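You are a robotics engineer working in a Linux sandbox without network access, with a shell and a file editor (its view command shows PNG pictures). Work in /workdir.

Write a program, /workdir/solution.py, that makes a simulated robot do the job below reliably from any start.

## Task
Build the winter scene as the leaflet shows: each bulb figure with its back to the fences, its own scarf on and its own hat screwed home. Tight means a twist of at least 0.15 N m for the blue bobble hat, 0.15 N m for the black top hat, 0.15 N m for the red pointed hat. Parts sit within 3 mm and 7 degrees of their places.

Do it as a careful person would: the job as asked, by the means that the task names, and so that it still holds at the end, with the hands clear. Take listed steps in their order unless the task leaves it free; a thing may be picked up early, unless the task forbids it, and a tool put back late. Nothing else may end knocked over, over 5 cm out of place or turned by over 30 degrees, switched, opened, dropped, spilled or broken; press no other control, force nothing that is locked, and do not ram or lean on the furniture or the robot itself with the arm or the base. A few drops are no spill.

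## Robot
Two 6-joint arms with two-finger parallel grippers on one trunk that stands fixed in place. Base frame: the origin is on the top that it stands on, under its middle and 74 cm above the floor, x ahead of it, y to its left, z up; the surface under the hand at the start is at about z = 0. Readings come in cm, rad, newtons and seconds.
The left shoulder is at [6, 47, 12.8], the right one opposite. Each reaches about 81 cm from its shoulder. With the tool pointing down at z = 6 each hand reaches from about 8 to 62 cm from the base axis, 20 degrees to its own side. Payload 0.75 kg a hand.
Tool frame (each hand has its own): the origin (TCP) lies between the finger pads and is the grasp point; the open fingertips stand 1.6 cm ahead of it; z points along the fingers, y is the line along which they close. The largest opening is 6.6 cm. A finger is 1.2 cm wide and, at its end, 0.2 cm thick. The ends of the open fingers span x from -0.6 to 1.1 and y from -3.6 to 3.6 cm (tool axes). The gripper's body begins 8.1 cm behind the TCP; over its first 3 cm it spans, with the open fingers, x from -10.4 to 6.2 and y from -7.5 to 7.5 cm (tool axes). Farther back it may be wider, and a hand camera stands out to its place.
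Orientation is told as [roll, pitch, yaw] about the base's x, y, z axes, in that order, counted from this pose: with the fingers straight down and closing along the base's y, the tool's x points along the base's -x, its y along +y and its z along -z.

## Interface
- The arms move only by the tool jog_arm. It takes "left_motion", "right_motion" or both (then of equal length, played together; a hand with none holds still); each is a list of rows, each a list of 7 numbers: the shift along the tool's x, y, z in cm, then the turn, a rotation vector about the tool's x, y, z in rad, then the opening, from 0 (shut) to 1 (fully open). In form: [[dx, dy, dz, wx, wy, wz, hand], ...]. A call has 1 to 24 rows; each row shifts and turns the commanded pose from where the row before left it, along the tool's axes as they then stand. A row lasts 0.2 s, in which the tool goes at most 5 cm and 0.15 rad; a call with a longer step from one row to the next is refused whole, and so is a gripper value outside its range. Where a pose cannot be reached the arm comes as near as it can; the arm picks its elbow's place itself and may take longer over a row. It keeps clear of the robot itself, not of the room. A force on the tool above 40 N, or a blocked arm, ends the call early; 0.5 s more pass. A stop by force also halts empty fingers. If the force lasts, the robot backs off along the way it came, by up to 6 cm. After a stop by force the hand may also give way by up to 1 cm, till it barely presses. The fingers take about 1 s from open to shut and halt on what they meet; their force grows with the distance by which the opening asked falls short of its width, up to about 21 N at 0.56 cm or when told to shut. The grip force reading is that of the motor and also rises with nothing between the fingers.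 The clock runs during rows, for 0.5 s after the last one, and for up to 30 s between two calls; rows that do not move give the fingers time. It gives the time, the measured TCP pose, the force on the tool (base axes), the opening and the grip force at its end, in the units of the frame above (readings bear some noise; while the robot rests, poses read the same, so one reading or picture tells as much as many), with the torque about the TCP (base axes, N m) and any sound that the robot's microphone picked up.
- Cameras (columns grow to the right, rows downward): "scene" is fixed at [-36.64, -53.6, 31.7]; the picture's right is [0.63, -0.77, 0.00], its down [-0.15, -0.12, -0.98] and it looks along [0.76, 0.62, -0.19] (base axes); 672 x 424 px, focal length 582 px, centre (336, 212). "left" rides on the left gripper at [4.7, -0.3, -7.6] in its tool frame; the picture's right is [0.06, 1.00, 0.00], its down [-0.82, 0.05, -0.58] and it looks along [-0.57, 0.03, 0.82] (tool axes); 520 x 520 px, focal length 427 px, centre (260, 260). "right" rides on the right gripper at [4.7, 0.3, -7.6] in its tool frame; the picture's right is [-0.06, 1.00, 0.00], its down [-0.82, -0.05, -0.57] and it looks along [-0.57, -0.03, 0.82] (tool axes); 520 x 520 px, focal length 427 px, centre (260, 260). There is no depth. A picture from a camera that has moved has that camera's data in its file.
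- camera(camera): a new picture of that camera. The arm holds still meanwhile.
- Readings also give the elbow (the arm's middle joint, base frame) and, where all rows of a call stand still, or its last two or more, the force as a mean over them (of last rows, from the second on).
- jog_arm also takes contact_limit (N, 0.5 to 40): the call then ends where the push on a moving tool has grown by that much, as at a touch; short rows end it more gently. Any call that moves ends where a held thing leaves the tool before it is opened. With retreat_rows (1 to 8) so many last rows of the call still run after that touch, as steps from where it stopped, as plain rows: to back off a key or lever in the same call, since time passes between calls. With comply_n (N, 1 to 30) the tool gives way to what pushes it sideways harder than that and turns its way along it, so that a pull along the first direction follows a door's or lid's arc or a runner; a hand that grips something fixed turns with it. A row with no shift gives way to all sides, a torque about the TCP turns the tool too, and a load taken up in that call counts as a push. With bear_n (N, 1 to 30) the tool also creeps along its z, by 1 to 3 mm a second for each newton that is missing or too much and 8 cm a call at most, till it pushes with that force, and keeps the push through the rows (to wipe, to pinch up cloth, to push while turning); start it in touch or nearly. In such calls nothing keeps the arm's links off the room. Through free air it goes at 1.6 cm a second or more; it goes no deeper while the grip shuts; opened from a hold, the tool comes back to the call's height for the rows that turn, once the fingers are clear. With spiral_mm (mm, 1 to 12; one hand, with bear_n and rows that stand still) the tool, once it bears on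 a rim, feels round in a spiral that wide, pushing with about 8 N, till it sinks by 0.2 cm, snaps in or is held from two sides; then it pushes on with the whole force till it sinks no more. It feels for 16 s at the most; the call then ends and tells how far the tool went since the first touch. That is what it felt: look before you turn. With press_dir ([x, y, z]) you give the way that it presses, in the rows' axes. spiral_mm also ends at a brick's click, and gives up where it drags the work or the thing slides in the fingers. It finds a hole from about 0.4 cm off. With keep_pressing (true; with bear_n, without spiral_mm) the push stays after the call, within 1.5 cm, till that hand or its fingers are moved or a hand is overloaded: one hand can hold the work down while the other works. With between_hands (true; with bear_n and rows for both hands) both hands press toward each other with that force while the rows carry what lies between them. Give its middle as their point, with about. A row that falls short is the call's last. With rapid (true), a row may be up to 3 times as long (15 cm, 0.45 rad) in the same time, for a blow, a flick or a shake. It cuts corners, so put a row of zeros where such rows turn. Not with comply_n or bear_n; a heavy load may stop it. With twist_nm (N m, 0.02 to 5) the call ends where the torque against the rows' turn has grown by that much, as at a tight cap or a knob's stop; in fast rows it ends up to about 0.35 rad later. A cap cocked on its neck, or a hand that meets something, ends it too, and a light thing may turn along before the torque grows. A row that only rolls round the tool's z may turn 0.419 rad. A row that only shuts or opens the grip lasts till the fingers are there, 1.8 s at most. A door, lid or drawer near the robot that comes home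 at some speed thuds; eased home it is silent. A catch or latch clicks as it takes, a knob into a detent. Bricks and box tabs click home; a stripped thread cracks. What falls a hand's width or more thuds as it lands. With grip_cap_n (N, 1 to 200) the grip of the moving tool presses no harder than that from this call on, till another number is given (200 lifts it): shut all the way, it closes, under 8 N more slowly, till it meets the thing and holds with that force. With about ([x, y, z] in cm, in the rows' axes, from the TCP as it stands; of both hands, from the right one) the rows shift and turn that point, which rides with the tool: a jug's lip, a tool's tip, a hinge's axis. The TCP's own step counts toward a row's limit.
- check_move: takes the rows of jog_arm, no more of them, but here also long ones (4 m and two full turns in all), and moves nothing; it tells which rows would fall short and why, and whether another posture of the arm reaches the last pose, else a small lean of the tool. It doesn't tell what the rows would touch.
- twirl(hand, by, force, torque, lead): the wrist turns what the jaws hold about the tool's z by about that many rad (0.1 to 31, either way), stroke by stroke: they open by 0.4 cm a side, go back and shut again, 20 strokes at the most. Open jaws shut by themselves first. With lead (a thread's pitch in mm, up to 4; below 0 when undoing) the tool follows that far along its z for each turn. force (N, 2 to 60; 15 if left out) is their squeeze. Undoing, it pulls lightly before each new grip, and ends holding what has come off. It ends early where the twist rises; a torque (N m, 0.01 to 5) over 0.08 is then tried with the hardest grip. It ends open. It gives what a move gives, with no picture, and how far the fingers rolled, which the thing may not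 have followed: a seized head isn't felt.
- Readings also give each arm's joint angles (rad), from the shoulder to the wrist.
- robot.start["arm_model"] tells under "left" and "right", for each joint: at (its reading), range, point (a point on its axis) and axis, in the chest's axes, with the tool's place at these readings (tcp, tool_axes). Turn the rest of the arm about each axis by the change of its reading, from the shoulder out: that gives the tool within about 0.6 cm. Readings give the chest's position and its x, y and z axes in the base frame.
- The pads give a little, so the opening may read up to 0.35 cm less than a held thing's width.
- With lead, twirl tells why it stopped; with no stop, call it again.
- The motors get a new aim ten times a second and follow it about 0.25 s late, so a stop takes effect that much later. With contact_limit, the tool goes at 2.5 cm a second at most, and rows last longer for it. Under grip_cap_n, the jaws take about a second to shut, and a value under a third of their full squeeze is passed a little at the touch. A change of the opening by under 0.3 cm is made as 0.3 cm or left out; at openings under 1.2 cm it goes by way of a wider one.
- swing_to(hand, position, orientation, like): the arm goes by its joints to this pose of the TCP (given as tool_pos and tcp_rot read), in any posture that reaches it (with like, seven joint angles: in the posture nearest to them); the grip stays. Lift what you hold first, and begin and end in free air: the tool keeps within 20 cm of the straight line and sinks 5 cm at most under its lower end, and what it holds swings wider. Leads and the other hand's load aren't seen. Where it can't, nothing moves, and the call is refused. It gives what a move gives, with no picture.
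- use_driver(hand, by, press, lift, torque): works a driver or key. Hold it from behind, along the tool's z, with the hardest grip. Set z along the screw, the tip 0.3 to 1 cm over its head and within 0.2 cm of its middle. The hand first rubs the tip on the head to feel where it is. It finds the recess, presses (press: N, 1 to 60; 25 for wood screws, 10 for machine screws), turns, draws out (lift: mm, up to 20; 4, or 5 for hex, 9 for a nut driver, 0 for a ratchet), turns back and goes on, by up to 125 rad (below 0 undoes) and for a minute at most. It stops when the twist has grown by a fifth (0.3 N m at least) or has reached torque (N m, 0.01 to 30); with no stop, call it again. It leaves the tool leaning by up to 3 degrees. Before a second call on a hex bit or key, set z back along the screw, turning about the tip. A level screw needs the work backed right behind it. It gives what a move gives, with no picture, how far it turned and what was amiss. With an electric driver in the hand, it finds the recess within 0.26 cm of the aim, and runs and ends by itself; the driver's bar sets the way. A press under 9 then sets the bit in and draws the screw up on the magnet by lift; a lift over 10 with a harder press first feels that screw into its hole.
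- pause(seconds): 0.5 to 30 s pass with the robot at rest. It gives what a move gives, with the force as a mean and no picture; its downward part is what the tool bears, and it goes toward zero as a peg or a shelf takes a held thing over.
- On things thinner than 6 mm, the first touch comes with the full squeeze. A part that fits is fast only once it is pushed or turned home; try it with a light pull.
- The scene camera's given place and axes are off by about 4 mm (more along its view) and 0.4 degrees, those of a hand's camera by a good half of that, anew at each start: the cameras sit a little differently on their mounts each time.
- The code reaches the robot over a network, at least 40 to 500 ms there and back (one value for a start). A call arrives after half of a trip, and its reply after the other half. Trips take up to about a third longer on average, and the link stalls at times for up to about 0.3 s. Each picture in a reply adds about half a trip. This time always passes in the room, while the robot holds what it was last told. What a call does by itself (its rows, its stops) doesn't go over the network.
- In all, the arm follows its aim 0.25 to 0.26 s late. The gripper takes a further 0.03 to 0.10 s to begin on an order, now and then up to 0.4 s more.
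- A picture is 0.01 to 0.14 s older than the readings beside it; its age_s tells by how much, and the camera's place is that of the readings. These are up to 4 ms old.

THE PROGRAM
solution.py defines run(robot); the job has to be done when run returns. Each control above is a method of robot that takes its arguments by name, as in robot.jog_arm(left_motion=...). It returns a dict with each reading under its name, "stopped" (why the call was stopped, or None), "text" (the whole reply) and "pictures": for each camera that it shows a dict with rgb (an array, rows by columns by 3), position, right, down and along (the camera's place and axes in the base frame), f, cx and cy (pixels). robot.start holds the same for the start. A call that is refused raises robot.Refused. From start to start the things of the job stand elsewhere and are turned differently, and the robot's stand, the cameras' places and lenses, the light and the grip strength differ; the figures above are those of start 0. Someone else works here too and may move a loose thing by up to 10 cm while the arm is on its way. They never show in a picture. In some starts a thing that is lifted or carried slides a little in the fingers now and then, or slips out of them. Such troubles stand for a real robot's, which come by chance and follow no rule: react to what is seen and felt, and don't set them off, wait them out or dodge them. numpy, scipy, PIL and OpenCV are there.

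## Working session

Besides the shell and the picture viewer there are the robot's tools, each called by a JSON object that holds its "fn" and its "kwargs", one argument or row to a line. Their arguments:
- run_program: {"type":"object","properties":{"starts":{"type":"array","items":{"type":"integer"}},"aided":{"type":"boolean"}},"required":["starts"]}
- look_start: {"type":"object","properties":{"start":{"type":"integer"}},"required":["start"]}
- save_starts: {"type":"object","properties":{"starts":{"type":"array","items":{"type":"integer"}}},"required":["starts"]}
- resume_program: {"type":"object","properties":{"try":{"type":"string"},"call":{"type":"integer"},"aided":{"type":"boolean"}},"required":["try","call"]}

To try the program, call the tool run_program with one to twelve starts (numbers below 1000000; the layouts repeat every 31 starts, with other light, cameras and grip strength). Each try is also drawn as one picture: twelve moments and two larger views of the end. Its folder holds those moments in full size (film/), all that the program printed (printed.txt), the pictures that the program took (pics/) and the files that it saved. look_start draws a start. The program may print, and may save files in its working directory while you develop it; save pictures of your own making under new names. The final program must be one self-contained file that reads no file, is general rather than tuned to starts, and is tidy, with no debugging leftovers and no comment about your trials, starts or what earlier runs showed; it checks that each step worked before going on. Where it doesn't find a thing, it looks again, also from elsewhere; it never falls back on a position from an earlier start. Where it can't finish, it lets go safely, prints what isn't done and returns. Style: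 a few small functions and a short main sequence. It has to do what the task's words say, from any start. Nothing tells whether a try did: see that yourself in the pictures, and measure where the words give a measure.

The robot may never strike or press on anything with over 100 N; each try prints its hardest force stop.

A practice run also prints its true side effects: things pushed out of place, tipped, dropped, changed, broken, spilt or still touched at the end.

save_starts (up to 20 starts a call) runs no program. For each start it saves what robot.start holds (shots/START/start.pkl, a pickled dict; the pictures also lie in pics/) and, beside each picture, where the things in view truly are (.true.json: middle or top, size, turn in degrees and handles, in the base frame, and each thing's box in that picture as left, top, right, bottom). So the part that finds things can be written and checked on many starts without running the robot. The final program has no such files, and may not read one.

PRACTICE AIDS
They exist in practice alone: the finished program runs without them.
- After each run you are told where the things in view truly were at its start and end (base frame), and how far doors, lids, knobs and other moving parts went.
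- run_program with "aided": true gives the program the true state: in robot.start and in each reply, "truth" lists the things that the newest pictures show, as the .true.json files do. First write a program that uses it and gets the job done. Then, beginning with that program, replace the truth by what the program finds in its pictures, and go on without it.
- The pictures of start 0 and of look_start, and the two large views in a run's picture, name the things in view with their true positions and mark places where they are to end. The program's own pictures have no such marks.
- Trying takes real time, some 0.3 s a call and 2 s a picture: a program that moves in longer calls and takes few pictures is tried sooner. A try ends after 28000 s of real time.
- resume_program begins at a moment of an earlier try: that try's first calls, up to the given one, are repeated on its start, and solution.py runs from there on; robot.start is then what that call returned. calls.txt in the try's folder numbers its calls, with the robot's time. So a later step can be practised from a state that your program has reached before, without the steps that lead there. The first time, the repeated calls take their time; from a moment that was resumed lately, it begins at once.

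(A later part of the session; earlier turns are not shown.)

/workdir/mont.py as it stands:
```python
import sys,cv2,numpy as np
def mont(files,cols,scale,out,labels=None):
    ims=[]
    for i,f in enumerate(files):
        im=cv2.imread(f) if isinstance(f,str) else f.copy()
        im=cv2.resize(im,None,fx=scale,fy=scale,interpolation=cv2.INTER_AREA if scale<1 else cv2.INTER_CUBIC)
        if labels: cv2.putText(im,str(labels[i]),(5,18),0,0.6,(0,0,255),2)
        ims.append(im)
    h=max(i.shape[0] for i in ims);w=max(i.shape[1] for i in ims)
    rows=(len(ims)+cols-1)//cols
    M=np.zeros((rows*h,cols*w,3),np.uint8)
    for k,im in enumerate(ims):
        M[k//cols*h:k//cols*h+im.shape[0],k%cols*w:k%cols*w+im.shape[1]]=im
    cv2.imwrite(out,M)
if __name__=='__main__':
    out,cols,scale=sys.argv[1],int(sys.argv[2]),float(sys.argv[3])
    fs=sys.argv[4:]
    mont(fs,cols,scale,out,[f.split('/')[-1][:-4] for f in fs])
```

```bash
cd /workdir && ls && ls src old/src1 exp && wc -l src/*.py && cat build.sh && cat dev.py
```

```text
_c.py
_r1.py
build.sh
cal
data
dev.py
exp
keep_grip
mont.py
old
pics
runs
shots
solution.py
src
start0
tab.py
tab2.py
v
exp:
base0.py
base1.py
c1.py
c2.py
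dbg.py
e1.py
e2.py
e3.py
e4.py
e5.py
emod.py
f1.py
f2.py
f3.py
f4.py
h.py
m.py
m1.py
m2.py
m3.py
m4.py
o1.py
o2.py
o3.py
o4.py
o5.py
o6.py
p1.py
pfit.py
r1.py
rect.py
sight.pkl
t1.py
t2.py
t3.py
t4.py
t5.py
t6.py
t_close.py
t_fr.py

old/src1:
a_geom.py
b_shapes.py
c_models.py
d_arm.py
e_view.py
f_move.py
g_find.py
h_job.py
i_scene.py
j_hands.py

src:
a_geom.py
b_shapes.py
c_models.py
d_arm.py
e_view.py
f_move.py
g_find.py
h_job.py
j_plan.py
  163 src/a_geom.py
  187 src/b_shapes.py
   86 src/c_models.py
  145 src/d_arm.py
  261 src/e_view.py
  146 src/f_move.py
  199 src/g_find.py
  117 src/h_job.py
  158 src/j_plan.py
 1462 total
#!/bin/bash
# usage: build.sh [dev files...]  -> solution.py
cd /workdir; cat src/[a-y]_*.py "$@" > solution.py; python3 -c "import ast;ast.parse(open('solution.py').read())"; wc -l solution.py
import glob,pickle,sys,time,json,os
import numpy as np
src=''.join(open(f).read() for f in sorted(glob.glob('/workdir/src/[a-y]_*.py')))
open('/tmp/_sol.py','w').write(src)
exec(compile(src,'/tmp/_sol.py','exec'))
from mont import mont
np.set_printoptions(precision=2,suppress=True,linewidth=170)
class Fake:
    def __init__(s,start): s.start=start
def arms_for(start):
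    r=Fake(start);return {s:Arm(Link(r),s) for s in('left','right')}
def view_of(A,l):
    a=A[l['side']];a.link.reply=l['read'];p=dict(l['pic'])
    if p['rgb'].ndim<3:p['rgb']=cv2.imdecode(p['rgb'],1)
    v=View(a,p);o=other(A,l);v.tools={a:a.tool,o:o.tool};v.robot=o.pieces()+a.pieces()[3:5]+[(ARM_BASE,shift(6,y)) for y in(47,-47)];return v
def draw(view,pieces,scale=1,im=None,col=(0,255,0),hide=True):
    if im is None: im=cv2.resize(view.rgb[:,:,::-1],None,fx=scale,fy=scale,interpolation=cv2.INTER_CUBIC)
    for shape,T in pieces:
        P,N,_=shape.outline(carry(inv(T),view.eye));W=carry(T,P)
        ok=~hidden(view.eye,W+.12*N@T[:3,:3].T,[(shape,T)]) if hide and shape is not PLAQUE else np.ones(len(W),bool)
        ok&=(W-view.eye)@view.pose[:3,2]>.5
        for u in ((view.pixels(W[ok])+.5)*scale).astype(int):
            if 0<=u[0]<im.shape[1] and 0<=u[1]<im.shape[0]: im[u[1]:u[1]+1+(scale>1),u[0]:u[0]+1+(scale>1)]=col
    return im
def calib_log(A,log,verbose=True):
    S=[];pl=None
    for l in log:
        v=view_of(A,l);t=time.time();f=sight_plaque(v,pl)
        if f is None:
            if verbose:print('miss')
            continue
        S.append((v,inv(v.pose)@f.pose,f.information));t1=time.time()
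        pl,each=calibrate(list(A.values()),S,f.pose if pl is None else pl)
        if verbose:print(l['side'],f.count,round(f.support,2),pl[:2,3],round(heading(pl)/DEG,2),each.max().round(1),round(t1-t,1),round(time.time()-t1,1))
    if verbose:
        for a in A.values():print(a.offsets/DEG,a.mount_error[:3]/DEG,a.mount_error[3:])
    return pl
def load(d,cal=False):
    if not d.startswith('runs') and not os.path.exists(d): d=glob.glob(f'runs/{int(d):03d}_*')[0]
    A=arms_for(pickle.load(open(d+'/start.pkl','rb')));c=pickle.load(open(d+'/cal.pkl','rb'))
    for s in A:A[s].assume(c[s] if len(c[s])>2 else np.r_[c[s][0],c[s][1],np.zeros(5)])
    log=pickle.load(open(d+'/log.pkl','rb'))
    for s in A:
        V=[view_of(A,l) for l in log if l['side']==s and l['tag']=='cal']
        A[s].table_colour=c[s+'_col'] if s+'_col' in c else table_colour(V,c['plaque']) if V else np.array([135,143,143.])
    return A,[l for l in log if cal or l['tag']!='cal'],c
def other(A,l):
    o=A['left' if l['side']=='right' else 'right'];o.link.reply=l['other'];return o
def ortho(v,T,ru,rv,ppc=50,gam=.6,step=1):
    us=np.arange(ru[0],ru[1],1/ppc);vs=np.arange(rv[1],rv[0],-1/ppc)
    P=np.zeros((len(vs),len(us),3));P[...,0]=us[None];P[...,2]=vs[:,None]
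    u=v.pixels(carry(T,P)).astype(np.float32)
    im=cv2.remap(np.clip((v.rgb[:,:,::-1]/255.)**gam*255,0,255).astype(np.uint8),u,None,cv2.INTER_CUBIC)
    for u in np.arange(np.ceil(ru[0]),ru[1],step):
        x=int((u-ru[0])*ppc);im[::4,min(x,im.shape[1]-1)]=(255,0,255);cv2.putText(im,'%g'%u,(x+2,12),0,.4,(0,0,255))
    for u in np.arange(np.ceil(rv[0]),rv[1],step):
        x=int((rv[1]-u)*ppc);im[min(x,im.shape[0]-1),::4]=(255,0,255);cv2.putText(im,'%g'%u,(2,x-2),0,.4,(0,0,255))
    return im
def facing(v,p):
    d=p-v.eye;return pose(rot_z(np.arctan2(d[1],d[0])-np.pi/2),p)
class Kin:
    """kinematic stand-in"""
    def __init__(s,start):
        s.start=start;s.T={};s.r={k:v for k,v in start.items() if k not in('pictures','arm_model')};s.r['stopped']=None;s.r['text']='';s.calls=0;s.rows=0
        f=Fake(start);s.A={k:Arm(Link(f),k) for k in('left','right')}
        for k,a in s.A.items():s.T[k]=a.read_pose()
    def jog_arm(s,left_motion=None,right_motion=None,**k):
        s.calls+=1
        for side,rows in(('left',left_motion),('right',right_motion)):
            if rows is None:continue
            for r in rows:
                assert length(r[:3])<=5 and(length(r[3:6])<=.15 or (length(r[3:5])<1e-9 and abs(r[5])<=.419)),r
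                s.T[side]=nudged(s.T[side],np.r_[r[3:6],r[:3]]);s.r[side+'_grip_width']=r[6]*6.6;s.rows+=1
            s.r[side+'_tool_pos']=s.T[side][:3,3].copy();s.r[side+'_tcp_rot']=Rotation.from_matrix(s.T[side][:3,:3]@FINGERS_DOWN).as_euler('xyz')
        return dict(s.r)
    def camera(s,camera):
        C=s.T[camera]@s.A[camera].mount;p=dict(s.start['pictures'][camera]);p.update(position=C[:3,3],right=C[:3,0],down=C[:3,1],along=C[:3,2])
        return dict(pictures={camera:p},truth=[])

def truth_of(log):
    T={}
    for l in log:
        for t in l['truth'] or []:T[(t['name'],tuple(np.round(t['centre'])))]=t
    return list(T.values())
SH={'penguin':PENGUIN,'snowman':SNOWMAN,'elf':ELF,'tree':TREE,'fence':FENCE,'yellow scarf':scarf('yellow'),'red scarf':scarf('red'),'purple':scarf('purple'),'bobble':BOBBLE_HAT,'top hat':TOP_HAT,'pointed':POINTED_HAT,'figure b':FIGURE_BOARD,'hat board':HAT_BOARD,'leaflet':LEAFLET}
def true_things(log,c):
    TT=[t for t in truth_of(log) if 'yaw' in t];t=[t for t in TT if 'plaque' in t['name']][0]
    G=c['plaque']@inv(pose(rot_z(t['yaw']*DEG),[*t['centre'][:2],0]));out=[]
    for t in TT:
        for k,sh in SH.items():
            if k in t['name']:out.append((k,sh,G@pose(rot_z(t['yaw']*DEG),t['centre'])@shift(*-sh.middle),t))
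    return out
def true_pose(log,i,c,w,sh,TT=None):
    t=[t for t in c['truth'] if 'plaque' in t['name']][0];G=c['plaque']@inv(pose(rot_z(t['yaw']*DEG),[*t['centre'][:2],0]))
    t=min((t for t in log[i]['truth'] if w in t['name']),key=lambda t:length(np.array(t['centre'])-c['plaque'][:3,3]-[0,0,7])+20*(t['tilt']>30))
    return G@pose(rot_z(t['yaw']*DEG),t['centre'])@shift(*-sh.middle)
def crop(v,pieces,p,r=100,z=2,hide=True):
    im=draw(v,pieces,z,hide=hide);u=(v.pixels(np.array(p))+.5)*z
    up=v.pixels(np.array(p)+UP)-v.pixels(np.array(p));M=cv2.getRotationMatrix2D(tuple(map(float,u)),np.arctan2(up[0],-up[1])/DEG,1);M[:,2]+=r*z-u
    return cv2.warpAffine(im,M,(2*r*z,2*r*z),flags=cv2.INTER_NEAREST)

def edges_img(v,shape,T,p,others=(),r=58,z=4,reach=3):
    im=cv2.resize(np.clip((v.rgb[:,:,::-1]/255.)**.6*255,0,255).astype(np.uint8),None,fx=z,fy=z,interpolation=cv2.INTER_CUBIC)
    P,N,pa=shape.outline(carry(inv(T),v.eye));W=carry(T,P);O=N@T[:3,:3].T
    ok=~(hidden(v.eye,W+.12*O,[] if shape is PLAQUE else[(shape,T)])|hidden(v.eye,W,[*others,*v.robot],.1))
    off,sc,lo,fo=v.find_edges(W[ok],O[ok],pa[ok],reach);u=v.pixels(W[ok]);d=unit((O[ok]@v.pose[:3,:3])[:,:2])
    for a,b,o,f in zip(u,d,off,fo):
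        c=tuple(((a+.5)*z).astype(int));cv2.circle(im,c,1,(0,255,0) if f else(0,0,255),-1)
        if f:cv2.line(im,c,tuple(((a+b*o*4+.5)*z).astype(int)),(255,0,255),1)
    u=(v.pixels(np.array(p))+.5)*z;up=v.pixels(np.array(p)+UP)-v.pixels(np.array(p));M=cv2.getRotationMatrix2D(tuple(map(float,u)),np.arctan2(up[0],-up[1])/DEG,1);M[:,2]+=r*z-u
    return cv2.warpAffine(im,M,(2*r*z,2*r*z))
class Sc:pass
def offline_fit(A,log,c,idx,w,sh,guess=None,tips=None,hole=None):
    V=[view_of(A,log[i]) for i in idx];h=V[-1].arm;sc=Sc();sc.plaque=Thing('p',PLAQUE,pose=c['plaque'])
    T=true_pose(log,idx[0],c,w,sh) if guess is None else guess
    V=lined_up(sc,V,[(sh,T)],None if hole is None else carry(c['plaque'],hole));V=[v.moved(V[-1].tools[h]@inv(v.tools[h])) for v in V]
    return V,T,sc.plaque.pose,refit(Thing('x',sh),T,V,[],tips=tips)

def shot_truth(n):
    T=[]
    for g in glob.glob(f'/workdir/shots/{n}/pics/*.true.json'):
        j=json.load(open(g));T+=j if isinstance(j,list) else j.get('things',j)
    return list({(t['name'],tuple(np.round(t['centre']))):t for t in T}.values())
def key_of(th):return {'purple scarf':'purple','bobble hat':'bobble','pointed hat':'pointed'}.get(th.name,th.name.replace('left ','').replace('right ',''))
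def truth_scene(n,seed=0):
    sc=Scene(Fake(pickle.load(open(f'/workdir/shots/{n}/start.pkl','rb'))));T=shot_truth(n);rg=np.random.default_rng(seed+n)
    def get(w,sh):
        t=[t for t in T if w in t['name']]
        if not t:return None
        t=t[0];T.remove(t);R=rot_z(t['yaw']*DEG)
        if t['tilt']>5:R=rot_z(rg.uniform(0,7))@rot_x(t['tilt']*DEG)@R
        return pose(R,t['centre'])@shift(*-sh.middle)
    sc.plaque.pose=get('plaque',PLAQUE);sc.furniture=[(sh,get(w,sh)) for w,sh in(('figure b',FIGURE_BOARD),('hat board',HAT_BOARD),('leaflet',LEAFLET))]
    for th in sc.things:th.pose=get(key_of(th),th.shape)
    g=sc.ground=Ground.__new__(Ground);bare=np.ones(g.SIZE,np.float32);bare[:3]=0;bare[:,:20]=0;bare[:,-14:]=0;bare[62:]=0
    for sh,P in sc.furniture+[(PLAQUE,sc.plaque.pose)]:g.wipe(bare,P,sh.half[:2]+.5)
    for y in(-47,47):cv2.circle(bare,(y+58,0),12,0,-1)
    g.room=cv2.distanceTransform(bare.astype(np.uint8),cv2.DIST_L2,0)
    return sc
```

```bash
cd /workdir && cat src/a_geom.py src/b_shapes.py src/c_models.py
```

```text
"""Builds the winter scene: figures, scarves, hats, fences and trees, in the leaflet's order.

Lengths are in cm and angles in rad. A pose is a 4 x 4 matrix; a part's own z is its upright axis.
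"""
import itertools
from copy import copy
from dataclasses import dataclass, field
from functools import cached_property

import cv2
import numpy as np
from scipy.optimize import least_squares
from scipy.spatial import ConvexHull, KDTree
from scipy.spatial.transform import Rotation

DEG = np.pi / 180
UP = np.array([0.0, 0.0, 1.0])
FINGERS_DOWN = np.diag([-1.0, 1.0, -1.0])
WAIST_LIMIT, BACK_LIMIT = 1.335, -0.55  # farther round or farther back, the arm meets the robot's body


class Trouble(Exception):
    """A step did not work; the caller looks again and retries, or gives up safely."""


# ---------------------------------------------------------------- geometry

def rot_x(a):
    c, s = np.cos(a), np.sin(a)
    return np.array([[1.0, 0, 0], [0, c, -s], [0, s, c]])


def rot_y(a):
    c, s = np.cos(a), np.sin(a)
    return np.array([[c, 0, s], [0, 1.0, 0], [-s, 0, c]])


def rot_z(a):
    c, s = np.cos(a), np.sin(a)
    return np.array([[c, -s, 0], [s, c, 0], [0, 0, 1.0]])


def rot(vector):
    return cv2.Rodrigues(np.array(vector, float))[0]


def rot_vector(R):
    return Rotation.from_matrix(R).as_rotvec()


def pose(R=np.eye(3), p=(0, 0, 0)):
    T = np.eye(4)
    T[:3, :3], T[:3, 3] = R, p
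    return T


def shift(x=0.0, y=0.0, z=0.0):
    return pose(p=(x, y, z))


def inv(T):
    return pose(T[:3, :3].T, -T[:3, :3].T @ T[:3, 3])


def carry(T, points):
    """Points given in the frame T, told in the frame that T is given in."""
    return np.asarray(points) @ T[:3, :3].T + T[:3, 3]


def nudged(T, step):
    """T after a small turn (step[:3]) and shift (step[3:]) in its own axes."""
    return T @ pose(rot(step[:3]), step[3:])


def step_between(A, B):
    D = inv(A) @ B
    return np.r_[rot_vector(D[:3, :3]), D[:3, 3]]


def unit(v):
    return v / np.maximum(np.linalg.norm(v, axis=-1, keepdims=True), 1e-9)


def length(v):
    return np.linalg.norm(v, axis=-1)


def wrap(angle, period=2 * np.pi):
    return (angle + period / 2) % period - period / 2


def heading(T):
    return np.arctan2(T[1, 0], T[0, 0])


def lean(T):
    return np.arccos(np.clip(T[2, 2], -1, 1))


def grid(*axes):
    return np.stack(np.meshgrid(*axes, indexing="ij"), -1).reshape(-1, len(axes))


def axes_along(direction):
    """Axes whose z has this direction."""
    z = unit(direction)
    return rot_z(np.arctan2(z[1], z[0])) @ rot_y(np.arccos(np.clip(z[2], -1, 1)))


def hand_axes(yaw, pitch=0.0, roll=0.0):
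    """Tool axes; with a negative pitch the fingers point out along the yaw."""
    return rot_z(yaw) @ rot_y(pitch) @ rot_x(roll) @ FINGERS_DOWN


class Chain:
    """Kinematics of one arm: waist, shoulder, elbow and a wrist whose three axes meet.

    Joint angles are the motors' readings; offsets and stand tell how the true arm differs from them.
    """

    def __init__(self, model, chest):
        points, at = np.array(model["point"]), model["at"]
        upper = points[3] - points[1]
        self.sign = model["axis"][0][2]
        self.shoulder = points[1] + chest
        self.upper, self.fore = length(upper), length(points[5] - points[3])
        self.hand = length(model["tcp"] - points[5])
        self.crook = np.arctan2(length(upper[:2]), upper[2]) * np.sign(upper[0]) - at[1]
        self.low, self.high = np.delete(model["range"], 2, axis=0).T
        self.low[[0, 1, 2, 4]], self.high[0] = (-WAIST_LIMIT, BACK_LIMIT, self.crook + 0.2, 0.25), WAIST_LIMIT
        self.offsets, self.stand = np.zeros(6), shift(*self.shoulder)

    def links(self, q):
        """Elbow, wrist and tool pose."""
        q = q + self.offsets
        waist = self.stand[:3, :3] @ rot_z(self.sign * q[0])
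        elbow = self.stand[:3, 3] + waist @ rot_y(q[1] + self.crook)[:, 2] * self.upper
        fore = waist @ rot_y(q[1] + q[2])
        wrist = elbow + fore[:, 2] * self.fore
        R = fore @ rot_z(self.sign * q[3]) @ rot_y(q[4]) @ rot_z(self.sign * q[5])
        return elbow, wrist, pose(R, wrist + R[:, 2] * self.hand)

    def tool(self, q):
        return self.links(q)[2]

    def solve(self, T):
        """Joint angles for a tool pose (or an array of them), with the elbow up and the wrist bent downward."""
        T = inv(self.stand) @ T
        w = T[..., :3, 3] - T[..., :3, 2] * self.hand
        bend = np.arccos(np.clip((length(w) ** 2 - self.upper ** 2 - self.fore ** 2) / (2 * self.upper * self.fore), -1, 1))
        tip = np.arctan2(length(w[..., :2]), w[..., 2])
        tip = tip - np.arctan2(self.fore * np.sin(bend), self.upper + self.fore * np.cos(bend))
        waist = np.arctan2(w[..., 1], w[..., 0])
        level = (T[..., 0, :3] + 1j * T[..., 1, :3]) * np.exp(-1j * waist)[..., None]
        steep = (T[..., 2, :3] + 1j * level.real) * np.exp(-1j * (tip + bend))[..., None]
        x, y, z = steep.imag, level.imag, steep.real  # the tool's axes along those of the forearm
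        return wrap(np.stack([self.sign * waist, tip - self.crook, bend + self.crook,
                              self.sign * np.arctan2(y[..., 2], x[..., 2]), np.arccos(np.clip(z[..., 2], -1, 1)),
                              self.sign * np.arctan2(z[..., 1], -z[..., 0])], -1) - self.offsets)

    def slack(self, q):
        """How far the joints are from their ends, a straight elbow and a straight wrist."""
        return np.minimum(q - self.low, self.high - q).min(-1)


# ---------------------------------------------------------------- shapes

# Each paint beside the table's colour: least and most log lightness, log red / green, log blue / green, their spread.
PAINTS = {
    "table": (-0.65, 0.22, 0.0, 0.0, 0.02), "plaque": (0.1, 0.8, -0.035, 0.04, 0.02), "wood": (-0.4, 0.45, 0.2, -0.35, 0.05),
    "white": (-0.25, 0.8, 0.06, -0.04, 0.03), "black": (-2.4, -0.85, 0.12, -0.2, 0.17), "stick": (-1.1, 0.0, 0.17, -0.29, 0.05),
    "brown": (-1.5, 0.0, 0.33, -0.68, 0.08), "skin": (-0.6, 0.25, 0.29, -0.28, 0.05), "leaf": (-1.9, -0.6, -0.75, -0.85, 0.16),
    "green": (-1.7, -0.4, -0.85, -1.0, 0.2), "red": (-1.6, -0.1, 1.2, -0.4, 0.16), "blue": (-1.1, 0.0, -0.7, 0.56, 0.12),
    "purple": (-1.4, 0.0, 0.54, 0.72, 0.14), "yellow": (-0.9, 0.2, 0.24, -1.45, 0.12)}
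PAINT = {name: k for k, name in enumerate([*PAINTS, "mirror", "bright"])}
SIDES = np.array([(rot_z(2.4 * k) @ rot_y(np.arccos(1 - (k + 0.5) / 75)))[:, 2] for k in range(150)])


def thinned(points, spacing):
    """Indices of points that lie about a spacing apart."""
    cells = np.floor(points / spacing + 0.37).astype(int) @ [1, 1009, 1009 ** 2]
    return np.unique(cells, return_index=True)[1]


class Lathe:
    """A turned solid. Its profile runs counterclockwise as (radius, z, paint of the stretch that follows)."""
    CELL = 0.04

    def __init__(self, profile, x=0.0):
        self.origin = np.array([x, 0.0, 0.0])
        corners = np.array([p[:2] for p in profile], float)
        rows = []
        for a, b, (*_, paint) in zip(corners, corners[1:], profile):
            normal = unit(np.array([b[1] - a[1], a[0] - b[0]]))
            for t in np.linspace(0, 1, 2 + int(length(b - a) / 0.25)):
                rows.append([*(a + (b - a) * t), *normal, PAINT[paint]])
        r, z, nr, nz, paint = np.array(rows).T[..., None]
        turn = np.linspace(0, 2 * np.pi, 49)
        self.points = np.stack([r * np.cos(turn), r * np.sin(turn), z + 0 * turn], -1) + self.origin
        self.normals = np.stack([nr * np.cos(turn), nr * np.sin(turn), nz + 0 * turn], -1)
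        self.paints = (paint + 0 * turn).astype(int)
        self.low = np.array([-corners[:, 0].max(), corners[:, 1].min()]) - 2
        mask = np.zeros(((corners.max(0) + 2 - self.low) / self.CELL).astype(int)[::-1], np.uint8)
        cv2.fillPoly(mask, [np.round((corners * [s, 1] - self.low) / self.CELL).astype(int) for s in (1, -1)], 1)
        outside, inside = (cv2.distanceTransform(m, cv2.DIST_L2, 0) for m in (1 - mask, mask))
        self.field = (outside - inside) * self.CELL

    def skin(self):
        return self.points.reshape(-1, 3), self.normals.reshape(-1, 3), self.paints.ravel()

    def distance(self, points):
        p = points - self.origin
        cell = (np.stack([np.hypot(p[..., 0], p[..., 1]), p[..., 2]], -1) - self.low) / self.CELL
        held = np.clip(cell, 0, np.array(self.field.shape[::-1]) - 1)
        k = np.round(held).astype(int)
        return self.field[k[..., 1], k[..., 0]] + 0.7 * length(cell - held) * self.CELL

    def outline(self, eye):
        facing = ((eye - self.points) * self.normals).sum(-1)
        found = []
        for a, b in ((np.s_[:-1], np.s_[1:]), (np.s_[:, :-1], np.s_[:, 1:])):
            turns = facing[a] * facing[b] < 0
            t = (facing[a][turns] / (facing[a][turns] - facing[b][turns]))[:, None]
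            mix = [v[a][turns] * (1 - t) + v[b][turns] * t for v in (self.points, self.normals)]
            found.append((mix[0], unit(mix[1]), np.where(facing[a] > 0, self.paints[a], self.paints[b])[turns]))
        return [np.concatenate(column) for column in zip(*found)]


class Block:
    """A convex solid with flat faces. Where its creases show, they count as outline too."""

    def __init__(self, corners, paint="black", creases=False):
        self.creases = creases
        self.hull = hull = ConvexHull(corners)
        self.paint, self.planes = PAINT[paint], np.unique(hull.equations.round(6), axis=0)
        points, sides = [], []
        for face, (triangle, neighbours) in enumerate(zip(hull.simplices, hull.neighbors)):
            for k, other in enumerate(neighbours):
                pair = hull.equations[[face, other], :3]
                if other > face and pair[0] @ pair[1] < 0.999:
                    a, b = hull.points[np.delete(triangle, k)]
                    count = 1 + int(length(b - a) / 0.3)
                    points += [a + (b - a) * (i + 0.5) / count for i in range(count)]
                    sides += [pair] * count
        self.edges, self.sides = np.array(points), np.array(sides)

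    def skin(self):
        points, normals = [], []
        for triangle, plane in zip(self.hull.points[self.hull.simplices], self.hull.equations):
            count = 2 + int(length(triangle - triangle[[1, 2, 0]]).max() / 0.5)
            mix = grid(*[np.linspace(0, 1, count)] * 2)
            mix = mix[mix.sum(1) < 1.001]
            points.append(triangle[0] + mix @ (triangle[1:] - triangle[0]))
            normals.append(np.tile(plane[:3], (len(mix), 1)))
        points = np.concatenate(points)
        return points, np.concatenate(normals), np.full(len(points), self.paint)

    def distance(self, points):
        return (points @ self.planes[:, :3].T + self.planes[:, 3]).max(-1)

    def outline(self, eye):
        facing = ((eye - self.edges)[:, None] * self.sides).sum(-1)
        crease = (facing.min(1) > 0.2 * length(eye - self.edges)) & self.creases
        shown = (facing.prod(1) < 0) | crease
        normals = (facing[:, ::-1, None] * self.sides * [[1], [-1]]).sum(1) * np.sign(facing[:, 1:])
        return self.edges[shown], unit(normals[shown]), np.where(crease, PAINT["mirror"], self.paint)[shown]


def box(x, y, z, paint="black", creases=False):
    """A block from its spans; a single number is a span of that much to either side."""
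    return Block(grid(*[(-s, s) if np.isscalar(s) else s for s in (x, y, z)]), paint, creases)


class Shape:
    """A rigid thing made of lathes and blocks."""

    def __init__(self, *solids, spacing=0.5):
        self.solids, self.spacing, self.marks = solids, spacing, []
        points, normals, paints = map(np.concatenate, zip(*(s.skin() for s in solids)))
        bare = np.flatnonzero(self.distance(points + 0.1 * normals) > 0)
        keep = bare[thinned(points[bare] + 0.4 * normals[bare] * spacing, spacing)]
        self.points, self.normals, self.paints = points[keep], normals[keep], paints[keep]
        self.middle = (points.min(0) + points.max(0)) / 2
        self.radius, self.half = length(points - self.middle).max(), np.ptp(points, axis=0) / 2

    def distance(self, points):
        """About how far the points are from the surface, negative inside."""
        return np.min([s.distance(points) for s in self.solids], 0)

    def outline(self, eye):
        """Points on the outline as seen from the eye, normals across the line of sight, and paints."""
        points, normals, paints = map(np.concatenate, zip(*(s.outline(eye) for s in self.solids)))
        keep = thinned(points + 0.1 * normals, self.spacing / 2)
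        return points[keep], normals[keep], paints[keep]

    @cached_property
    def looks(self):
        """For each of the SIDES that it may be seen from: points that show, points just beside it, and their paints."""
        random, gap, looks = np.random.default_rng(0), max(self.spacing, 0.6), []
        for side in SIDES:
            facing, depth = self.normals @ side, self.points @ side
            flat = self.points - np.outer(depth, side)
            tree = KDTree(flat)
            apart, near = tree.query(flat, 10)
            covered = ((apart < 0.7 * self.spacing) & (depth[near] > depth[:, None] + 2.5 * self.spacing)).any(1)
            shown = np.maximum(facing - 0.2, 0) * ~covered + 1e-9
            outward = gap * unit(self.normals - np.outer(facing, side))
            beside = (tree.query(flat + outward)[0] > 0.75 * gap) + 1e-9
            a, b = (random.choice(len(flat), 100, p=weights / weights.sum()) for weights in (shown, beside))
            looks.append(([self.points[a], self.points[b] + outward[b]], [self.paints[a], self.paints[b]]))
        return [np.array(column) for column in zip(*looks)]


class PlaqueShape(Shape):
    """The plaque; its outline is the rim of its top face and of its pockets and holes."""
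    TOP = 1.8
    POCKETS = ((-9, -2.8), (0, -2.8), (9, -2.8))
    FENCE_HOLES = ((-7.7, 5), (-1.7, 5), (1.7, 5), (7.7, 5))
    TREE_HOLES = ((-12.5, 4), (12.5, 4))

    def __init__(self):
        super().__init__(box(15, 7, (0, self.TOP), "plaque"), spacing=2)
        rims = [self.square((0, 0), (14.98, 6.98), 0.8, 1)] + [self.square(c, (1.44, 1.44), 0.3, -1) for c in self.POCKETS]
        around = np.array([rot_z(a)[:2, 0] for a in np.arange(10) * np.pi / 5])
        for holes, radius in ((self.FENCE_HOLES, 0.275), (self.TREE_HOLES, 0.405)):
            rims += [(c + radius * around, -around) for c in holes]
        points, outward = map(np.concatenate, zip(*rims))
        self.rim = np.c_[points, np.full(len(points), self.TOP)]
        self.outward = np.c_[outward, np.zeros(len(points))]
        self.outer = np.arange(len(points)) < len(rims[0][0])

    @staticmethod
    def square(centre, half, step, sign):
        points, normals = [], []
        for axis, side in itertools.product((0, 1), (-1, 1)):
            normal, along, span = side * np.eye(2)[axis], np.eye(2)[1 - axis], half[1 - axis] - 0.3
            for s in np.linspace(-span, span, int(2 * span / step)):
                points.append(centre + normal * half[axis] + along * s)
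                normals.append(sign * normal)
        return np.array(points), np.array(normals)

    def outline(self, eye):
        rays = eye - self.rim
        crisp = ~self.outer | ((rays * self.outward).sum(1) < 0)
        normals = unit(np.cross(rays, np.cross(self.outward, UP)))
        normals *= np.sign((normals * self.outward).sum(1, keepdims=True))
        return self.rim[crisp], normals[crisp], np.full(crisp.sum(), PAINT["bright"])


PLAQUE = PlaqueShape()


def finger(side):
    tip = grid((-0.12, 0.82), (0, 0.12), (1.6,))
    root = grid((-3.3, 2.4), (0.3, 2.6), (-4.3, -8))
    return Block(np.r_[tip, root] * [1, side, 1])


FINGERS = [Shape(finger(side), spacing=0.6) for side in (-1, 1)]
HAND = Shape(box(2.8, 7.5, (-10.3, -8)), box((2.8, 6.3), 1.4, (-10, -7.2)), box((-10.6, -2.8), 2.6, (-14, -9.3)),
             box(2.8, 3.2, (-23, -10.3)), spacing=1.2)
LIMB = Shape(Lathe([(0, -3, "black"), (3.8, -2, "black"), (3.8, 32, "black"), (0, 33.5, "black")]), spacing=3)
TRUNK = Shape(Lathe([(0, 0, "mirror"), (6, 0, "mirror"), (6, 12, "blue"), (3, 14, "blue"), (3, 40, "blue"), (0, 40, "blue")]),
              spacing=3)
ARM_BASE = Shape(Lathe([(r, z, "black") for r, z in ((0, 0), (11.5, 0), (11.5, 2), (7, 2), (7, 14), (0, 14))]),
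                 box((-19, 0), 6, (0, 7)), spacing=3)


def hand_pieces(tool, width):
    """The hand's shapes with their poses."""
    return [(HAND, tool)] + [(shape, tool @ shift(y=side * width / 2)) for shape, side in zip(FINGERS, (-1, 1))]


def arc(radius, z, first, last, paint, count=6):
    """A stretch of a ball's profile, between two latitudes in degrees."""
    return [(radius * np.cos(a), z + radius * np.sin(a), paint) for a in np.linspace(first, last, count) * DEG]


def bulb(body, belt, face, *patches):
    """A figure that faces its own -y; its patches of paint are (z, half height, half angle, paint)."""
    ball = arc(3.0, 4.4, -60, -7, body, 7)[:-1] + [(2.98, 4.05, belt)] + arc(3.0, 4.4, 7.6, 28, body, 4)
    neck = [(2.18, 6.5, body), (1.92, 7.0, face), (1.52, 8.0, face), (1.33, 8.9, face)]
    cap = [(1.27, 9.3, "mirror"), (1.27, 11.1, "black"), (0.85, 11.38, "black"), (0, 11.48, "black")]
    shape = Shape(Lathe([(0, 1.4, "white"), (1.45, 1.4, "white")] + ball + neck + cap), box(1.35, 1.35, (0, 1.4), "brown", True))
    heights, radii = np.array([(z, r) for r, z, _ in ball + neck + cap]).T
    around = np.arctan2(shape.points[:, 0], -shape.points[:, 1])
    for z, tall, wide, paint in patches:
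        shape.paints[np.hypot((shape.points[:, 2] - z) / tall, around / (wide * DEG)) < 0.9] = PAINT[paint]
        for u, v in ((0, 0), (0.5, 0), (-0.5, 0), (0, 0.5), (0, -0.5)):
            point = rot_z(u * wide * DEG) @ [0, -np.interp(z + v * tall, heights, radii), z + v * tall]
            shape.marks.append((point, PAINT[paint], PAINT[body if z < 7 else face]))
    return shape


def tree():
    profile = [(0, 0, "brown"), (0.3, 0, "brown"), (0.385, 0.1, "brown"), (0.385, 2.8, "leaf")]
    for r, z in ((1.97, 2.8), (1.97, 3.9), (1.1, 5), (1.55, 5), (1.55, 5.9), (0.75, 7.1), (1.17, 7.1), (1.15, 7.95), (0, 9.8)):
        profile.append((r, z, "leaf"))
    return Shape(Lathe(profile), spacing=0.4)


def fence():
    post = [(r, z, "stick") for r, z in ((0, 0), (0.15, 0), (0.235, 0.1), (0.235, 5.6), (0.15, 5.7), (0, 5.7))]
    picket = np.r_[grid((-0.5, 0.5), (-0.22, 0.22), (1.65, 5.7)), grid((0,), (-0.22, 0.22), (6.4,))]
    rails = [box(3.9, y, z, "stick") for y in ((-0.4, -0.22), (0.22, 0.4)) for z in ((2.2, 3.1), (4.3, 5.2))]
    return Shape(*rails, *(Lathe(post, x) for x in (-3, 3)), *(Block(picket + [x, 0, 0], "stick") for x in (-1.6, 0, 1.6)),
                 spacing=0.4)


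def scarf(paint):
    section = (2.2, 0), (2.7, 0), (2.84, 0.25), (2.84, 0.75), (2.7, 1), (2.2, 1), (2.08, 0.75), (2.08, 0.25), (2.2, 0)
    return Shape(Lathe([(r, z, paint) for r, z in section]), spacing=0.4)


def hat(brim, body, crown):
    inside = [(0, 2.1, body), (1.37, 2.1, body), (1.37, 0.3, brim), (1.5, 0, brim)]
    return Shape(Lathe(inside + [(2.1, 0, brim), (2.1, 0.4, brim)] + crown), spacing=0.4)


def board(*rails):
    return Shape(box(12, 13, (0, 0.8), "wood"), *(box(11, y, (0.8, z), "wood") for y, z in rails), spacing=1.5)


PENGUIN = bulb("black", "black", "black", (4.3, 2.2, 49, "white"), (8.3, 0.95, 50, "white"))
SNOWMAN = bulb("white", "white", "white", *((z, 0.22, 5, "black") for z in (4.05, 5.05, 6.0)), (8.3, 0.2, 11, "brown"))
ELF = bulb("green", "black", "skin", *((z, 0.15, 8, "yellow") for z in (3.95, 4.9, 5.75)), (8.12, 0.2, 11, "red"))
TREE, FENCE = tree(), fence()
BOBBLE_HAT = hat("white", "blue", [(1.7, 0.4, "blue"), (1.7, 2.35, "blue"), (1.5, 2.9, "blue"), (0.9, 3.35, "blue")]
                 + arc(0.55, 4.0, -60, 90, "white"))
TOP_HAT = hat("black", "black", [(1.72, 0.4, "red"), (1.72, 1.1, "black"), (1.72, 3.43, "black"), (0, 3.43, "black")])
POINTED_HAT = hat("white", "red", [(1.72, 0.4, "red"), (1.72, 2.3, "red")] + arc(0.57, 5.6, -60, 90, "white"))
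FIGURE_BOARD = board(((4.5, 9.5), 2.3), ((-3.2, -0.8), 2.3), ((-10.2, -7.8), 2.3))
HAT_BOARD = board(((-7.8, -7.0), 1.5), ((-5.0, -4.2), 1.5))
LEAFLET = Shape(Block(np.r_[grid((-22, 22), (-9.6, 9.6), (0,)), grid((-22, 22), (-2, 2), (26.5,))]), spacing=5)
WALLS = Shape(box((-30, 90), (67, 70), (0, 70)), box((76, 80), 70, (0, 70)), spacing=20)
UNSEEN = Shape(box((15, 70), 70, (0, 13)), box((52, 80), 70, (0, 30)), spacing=20)
```

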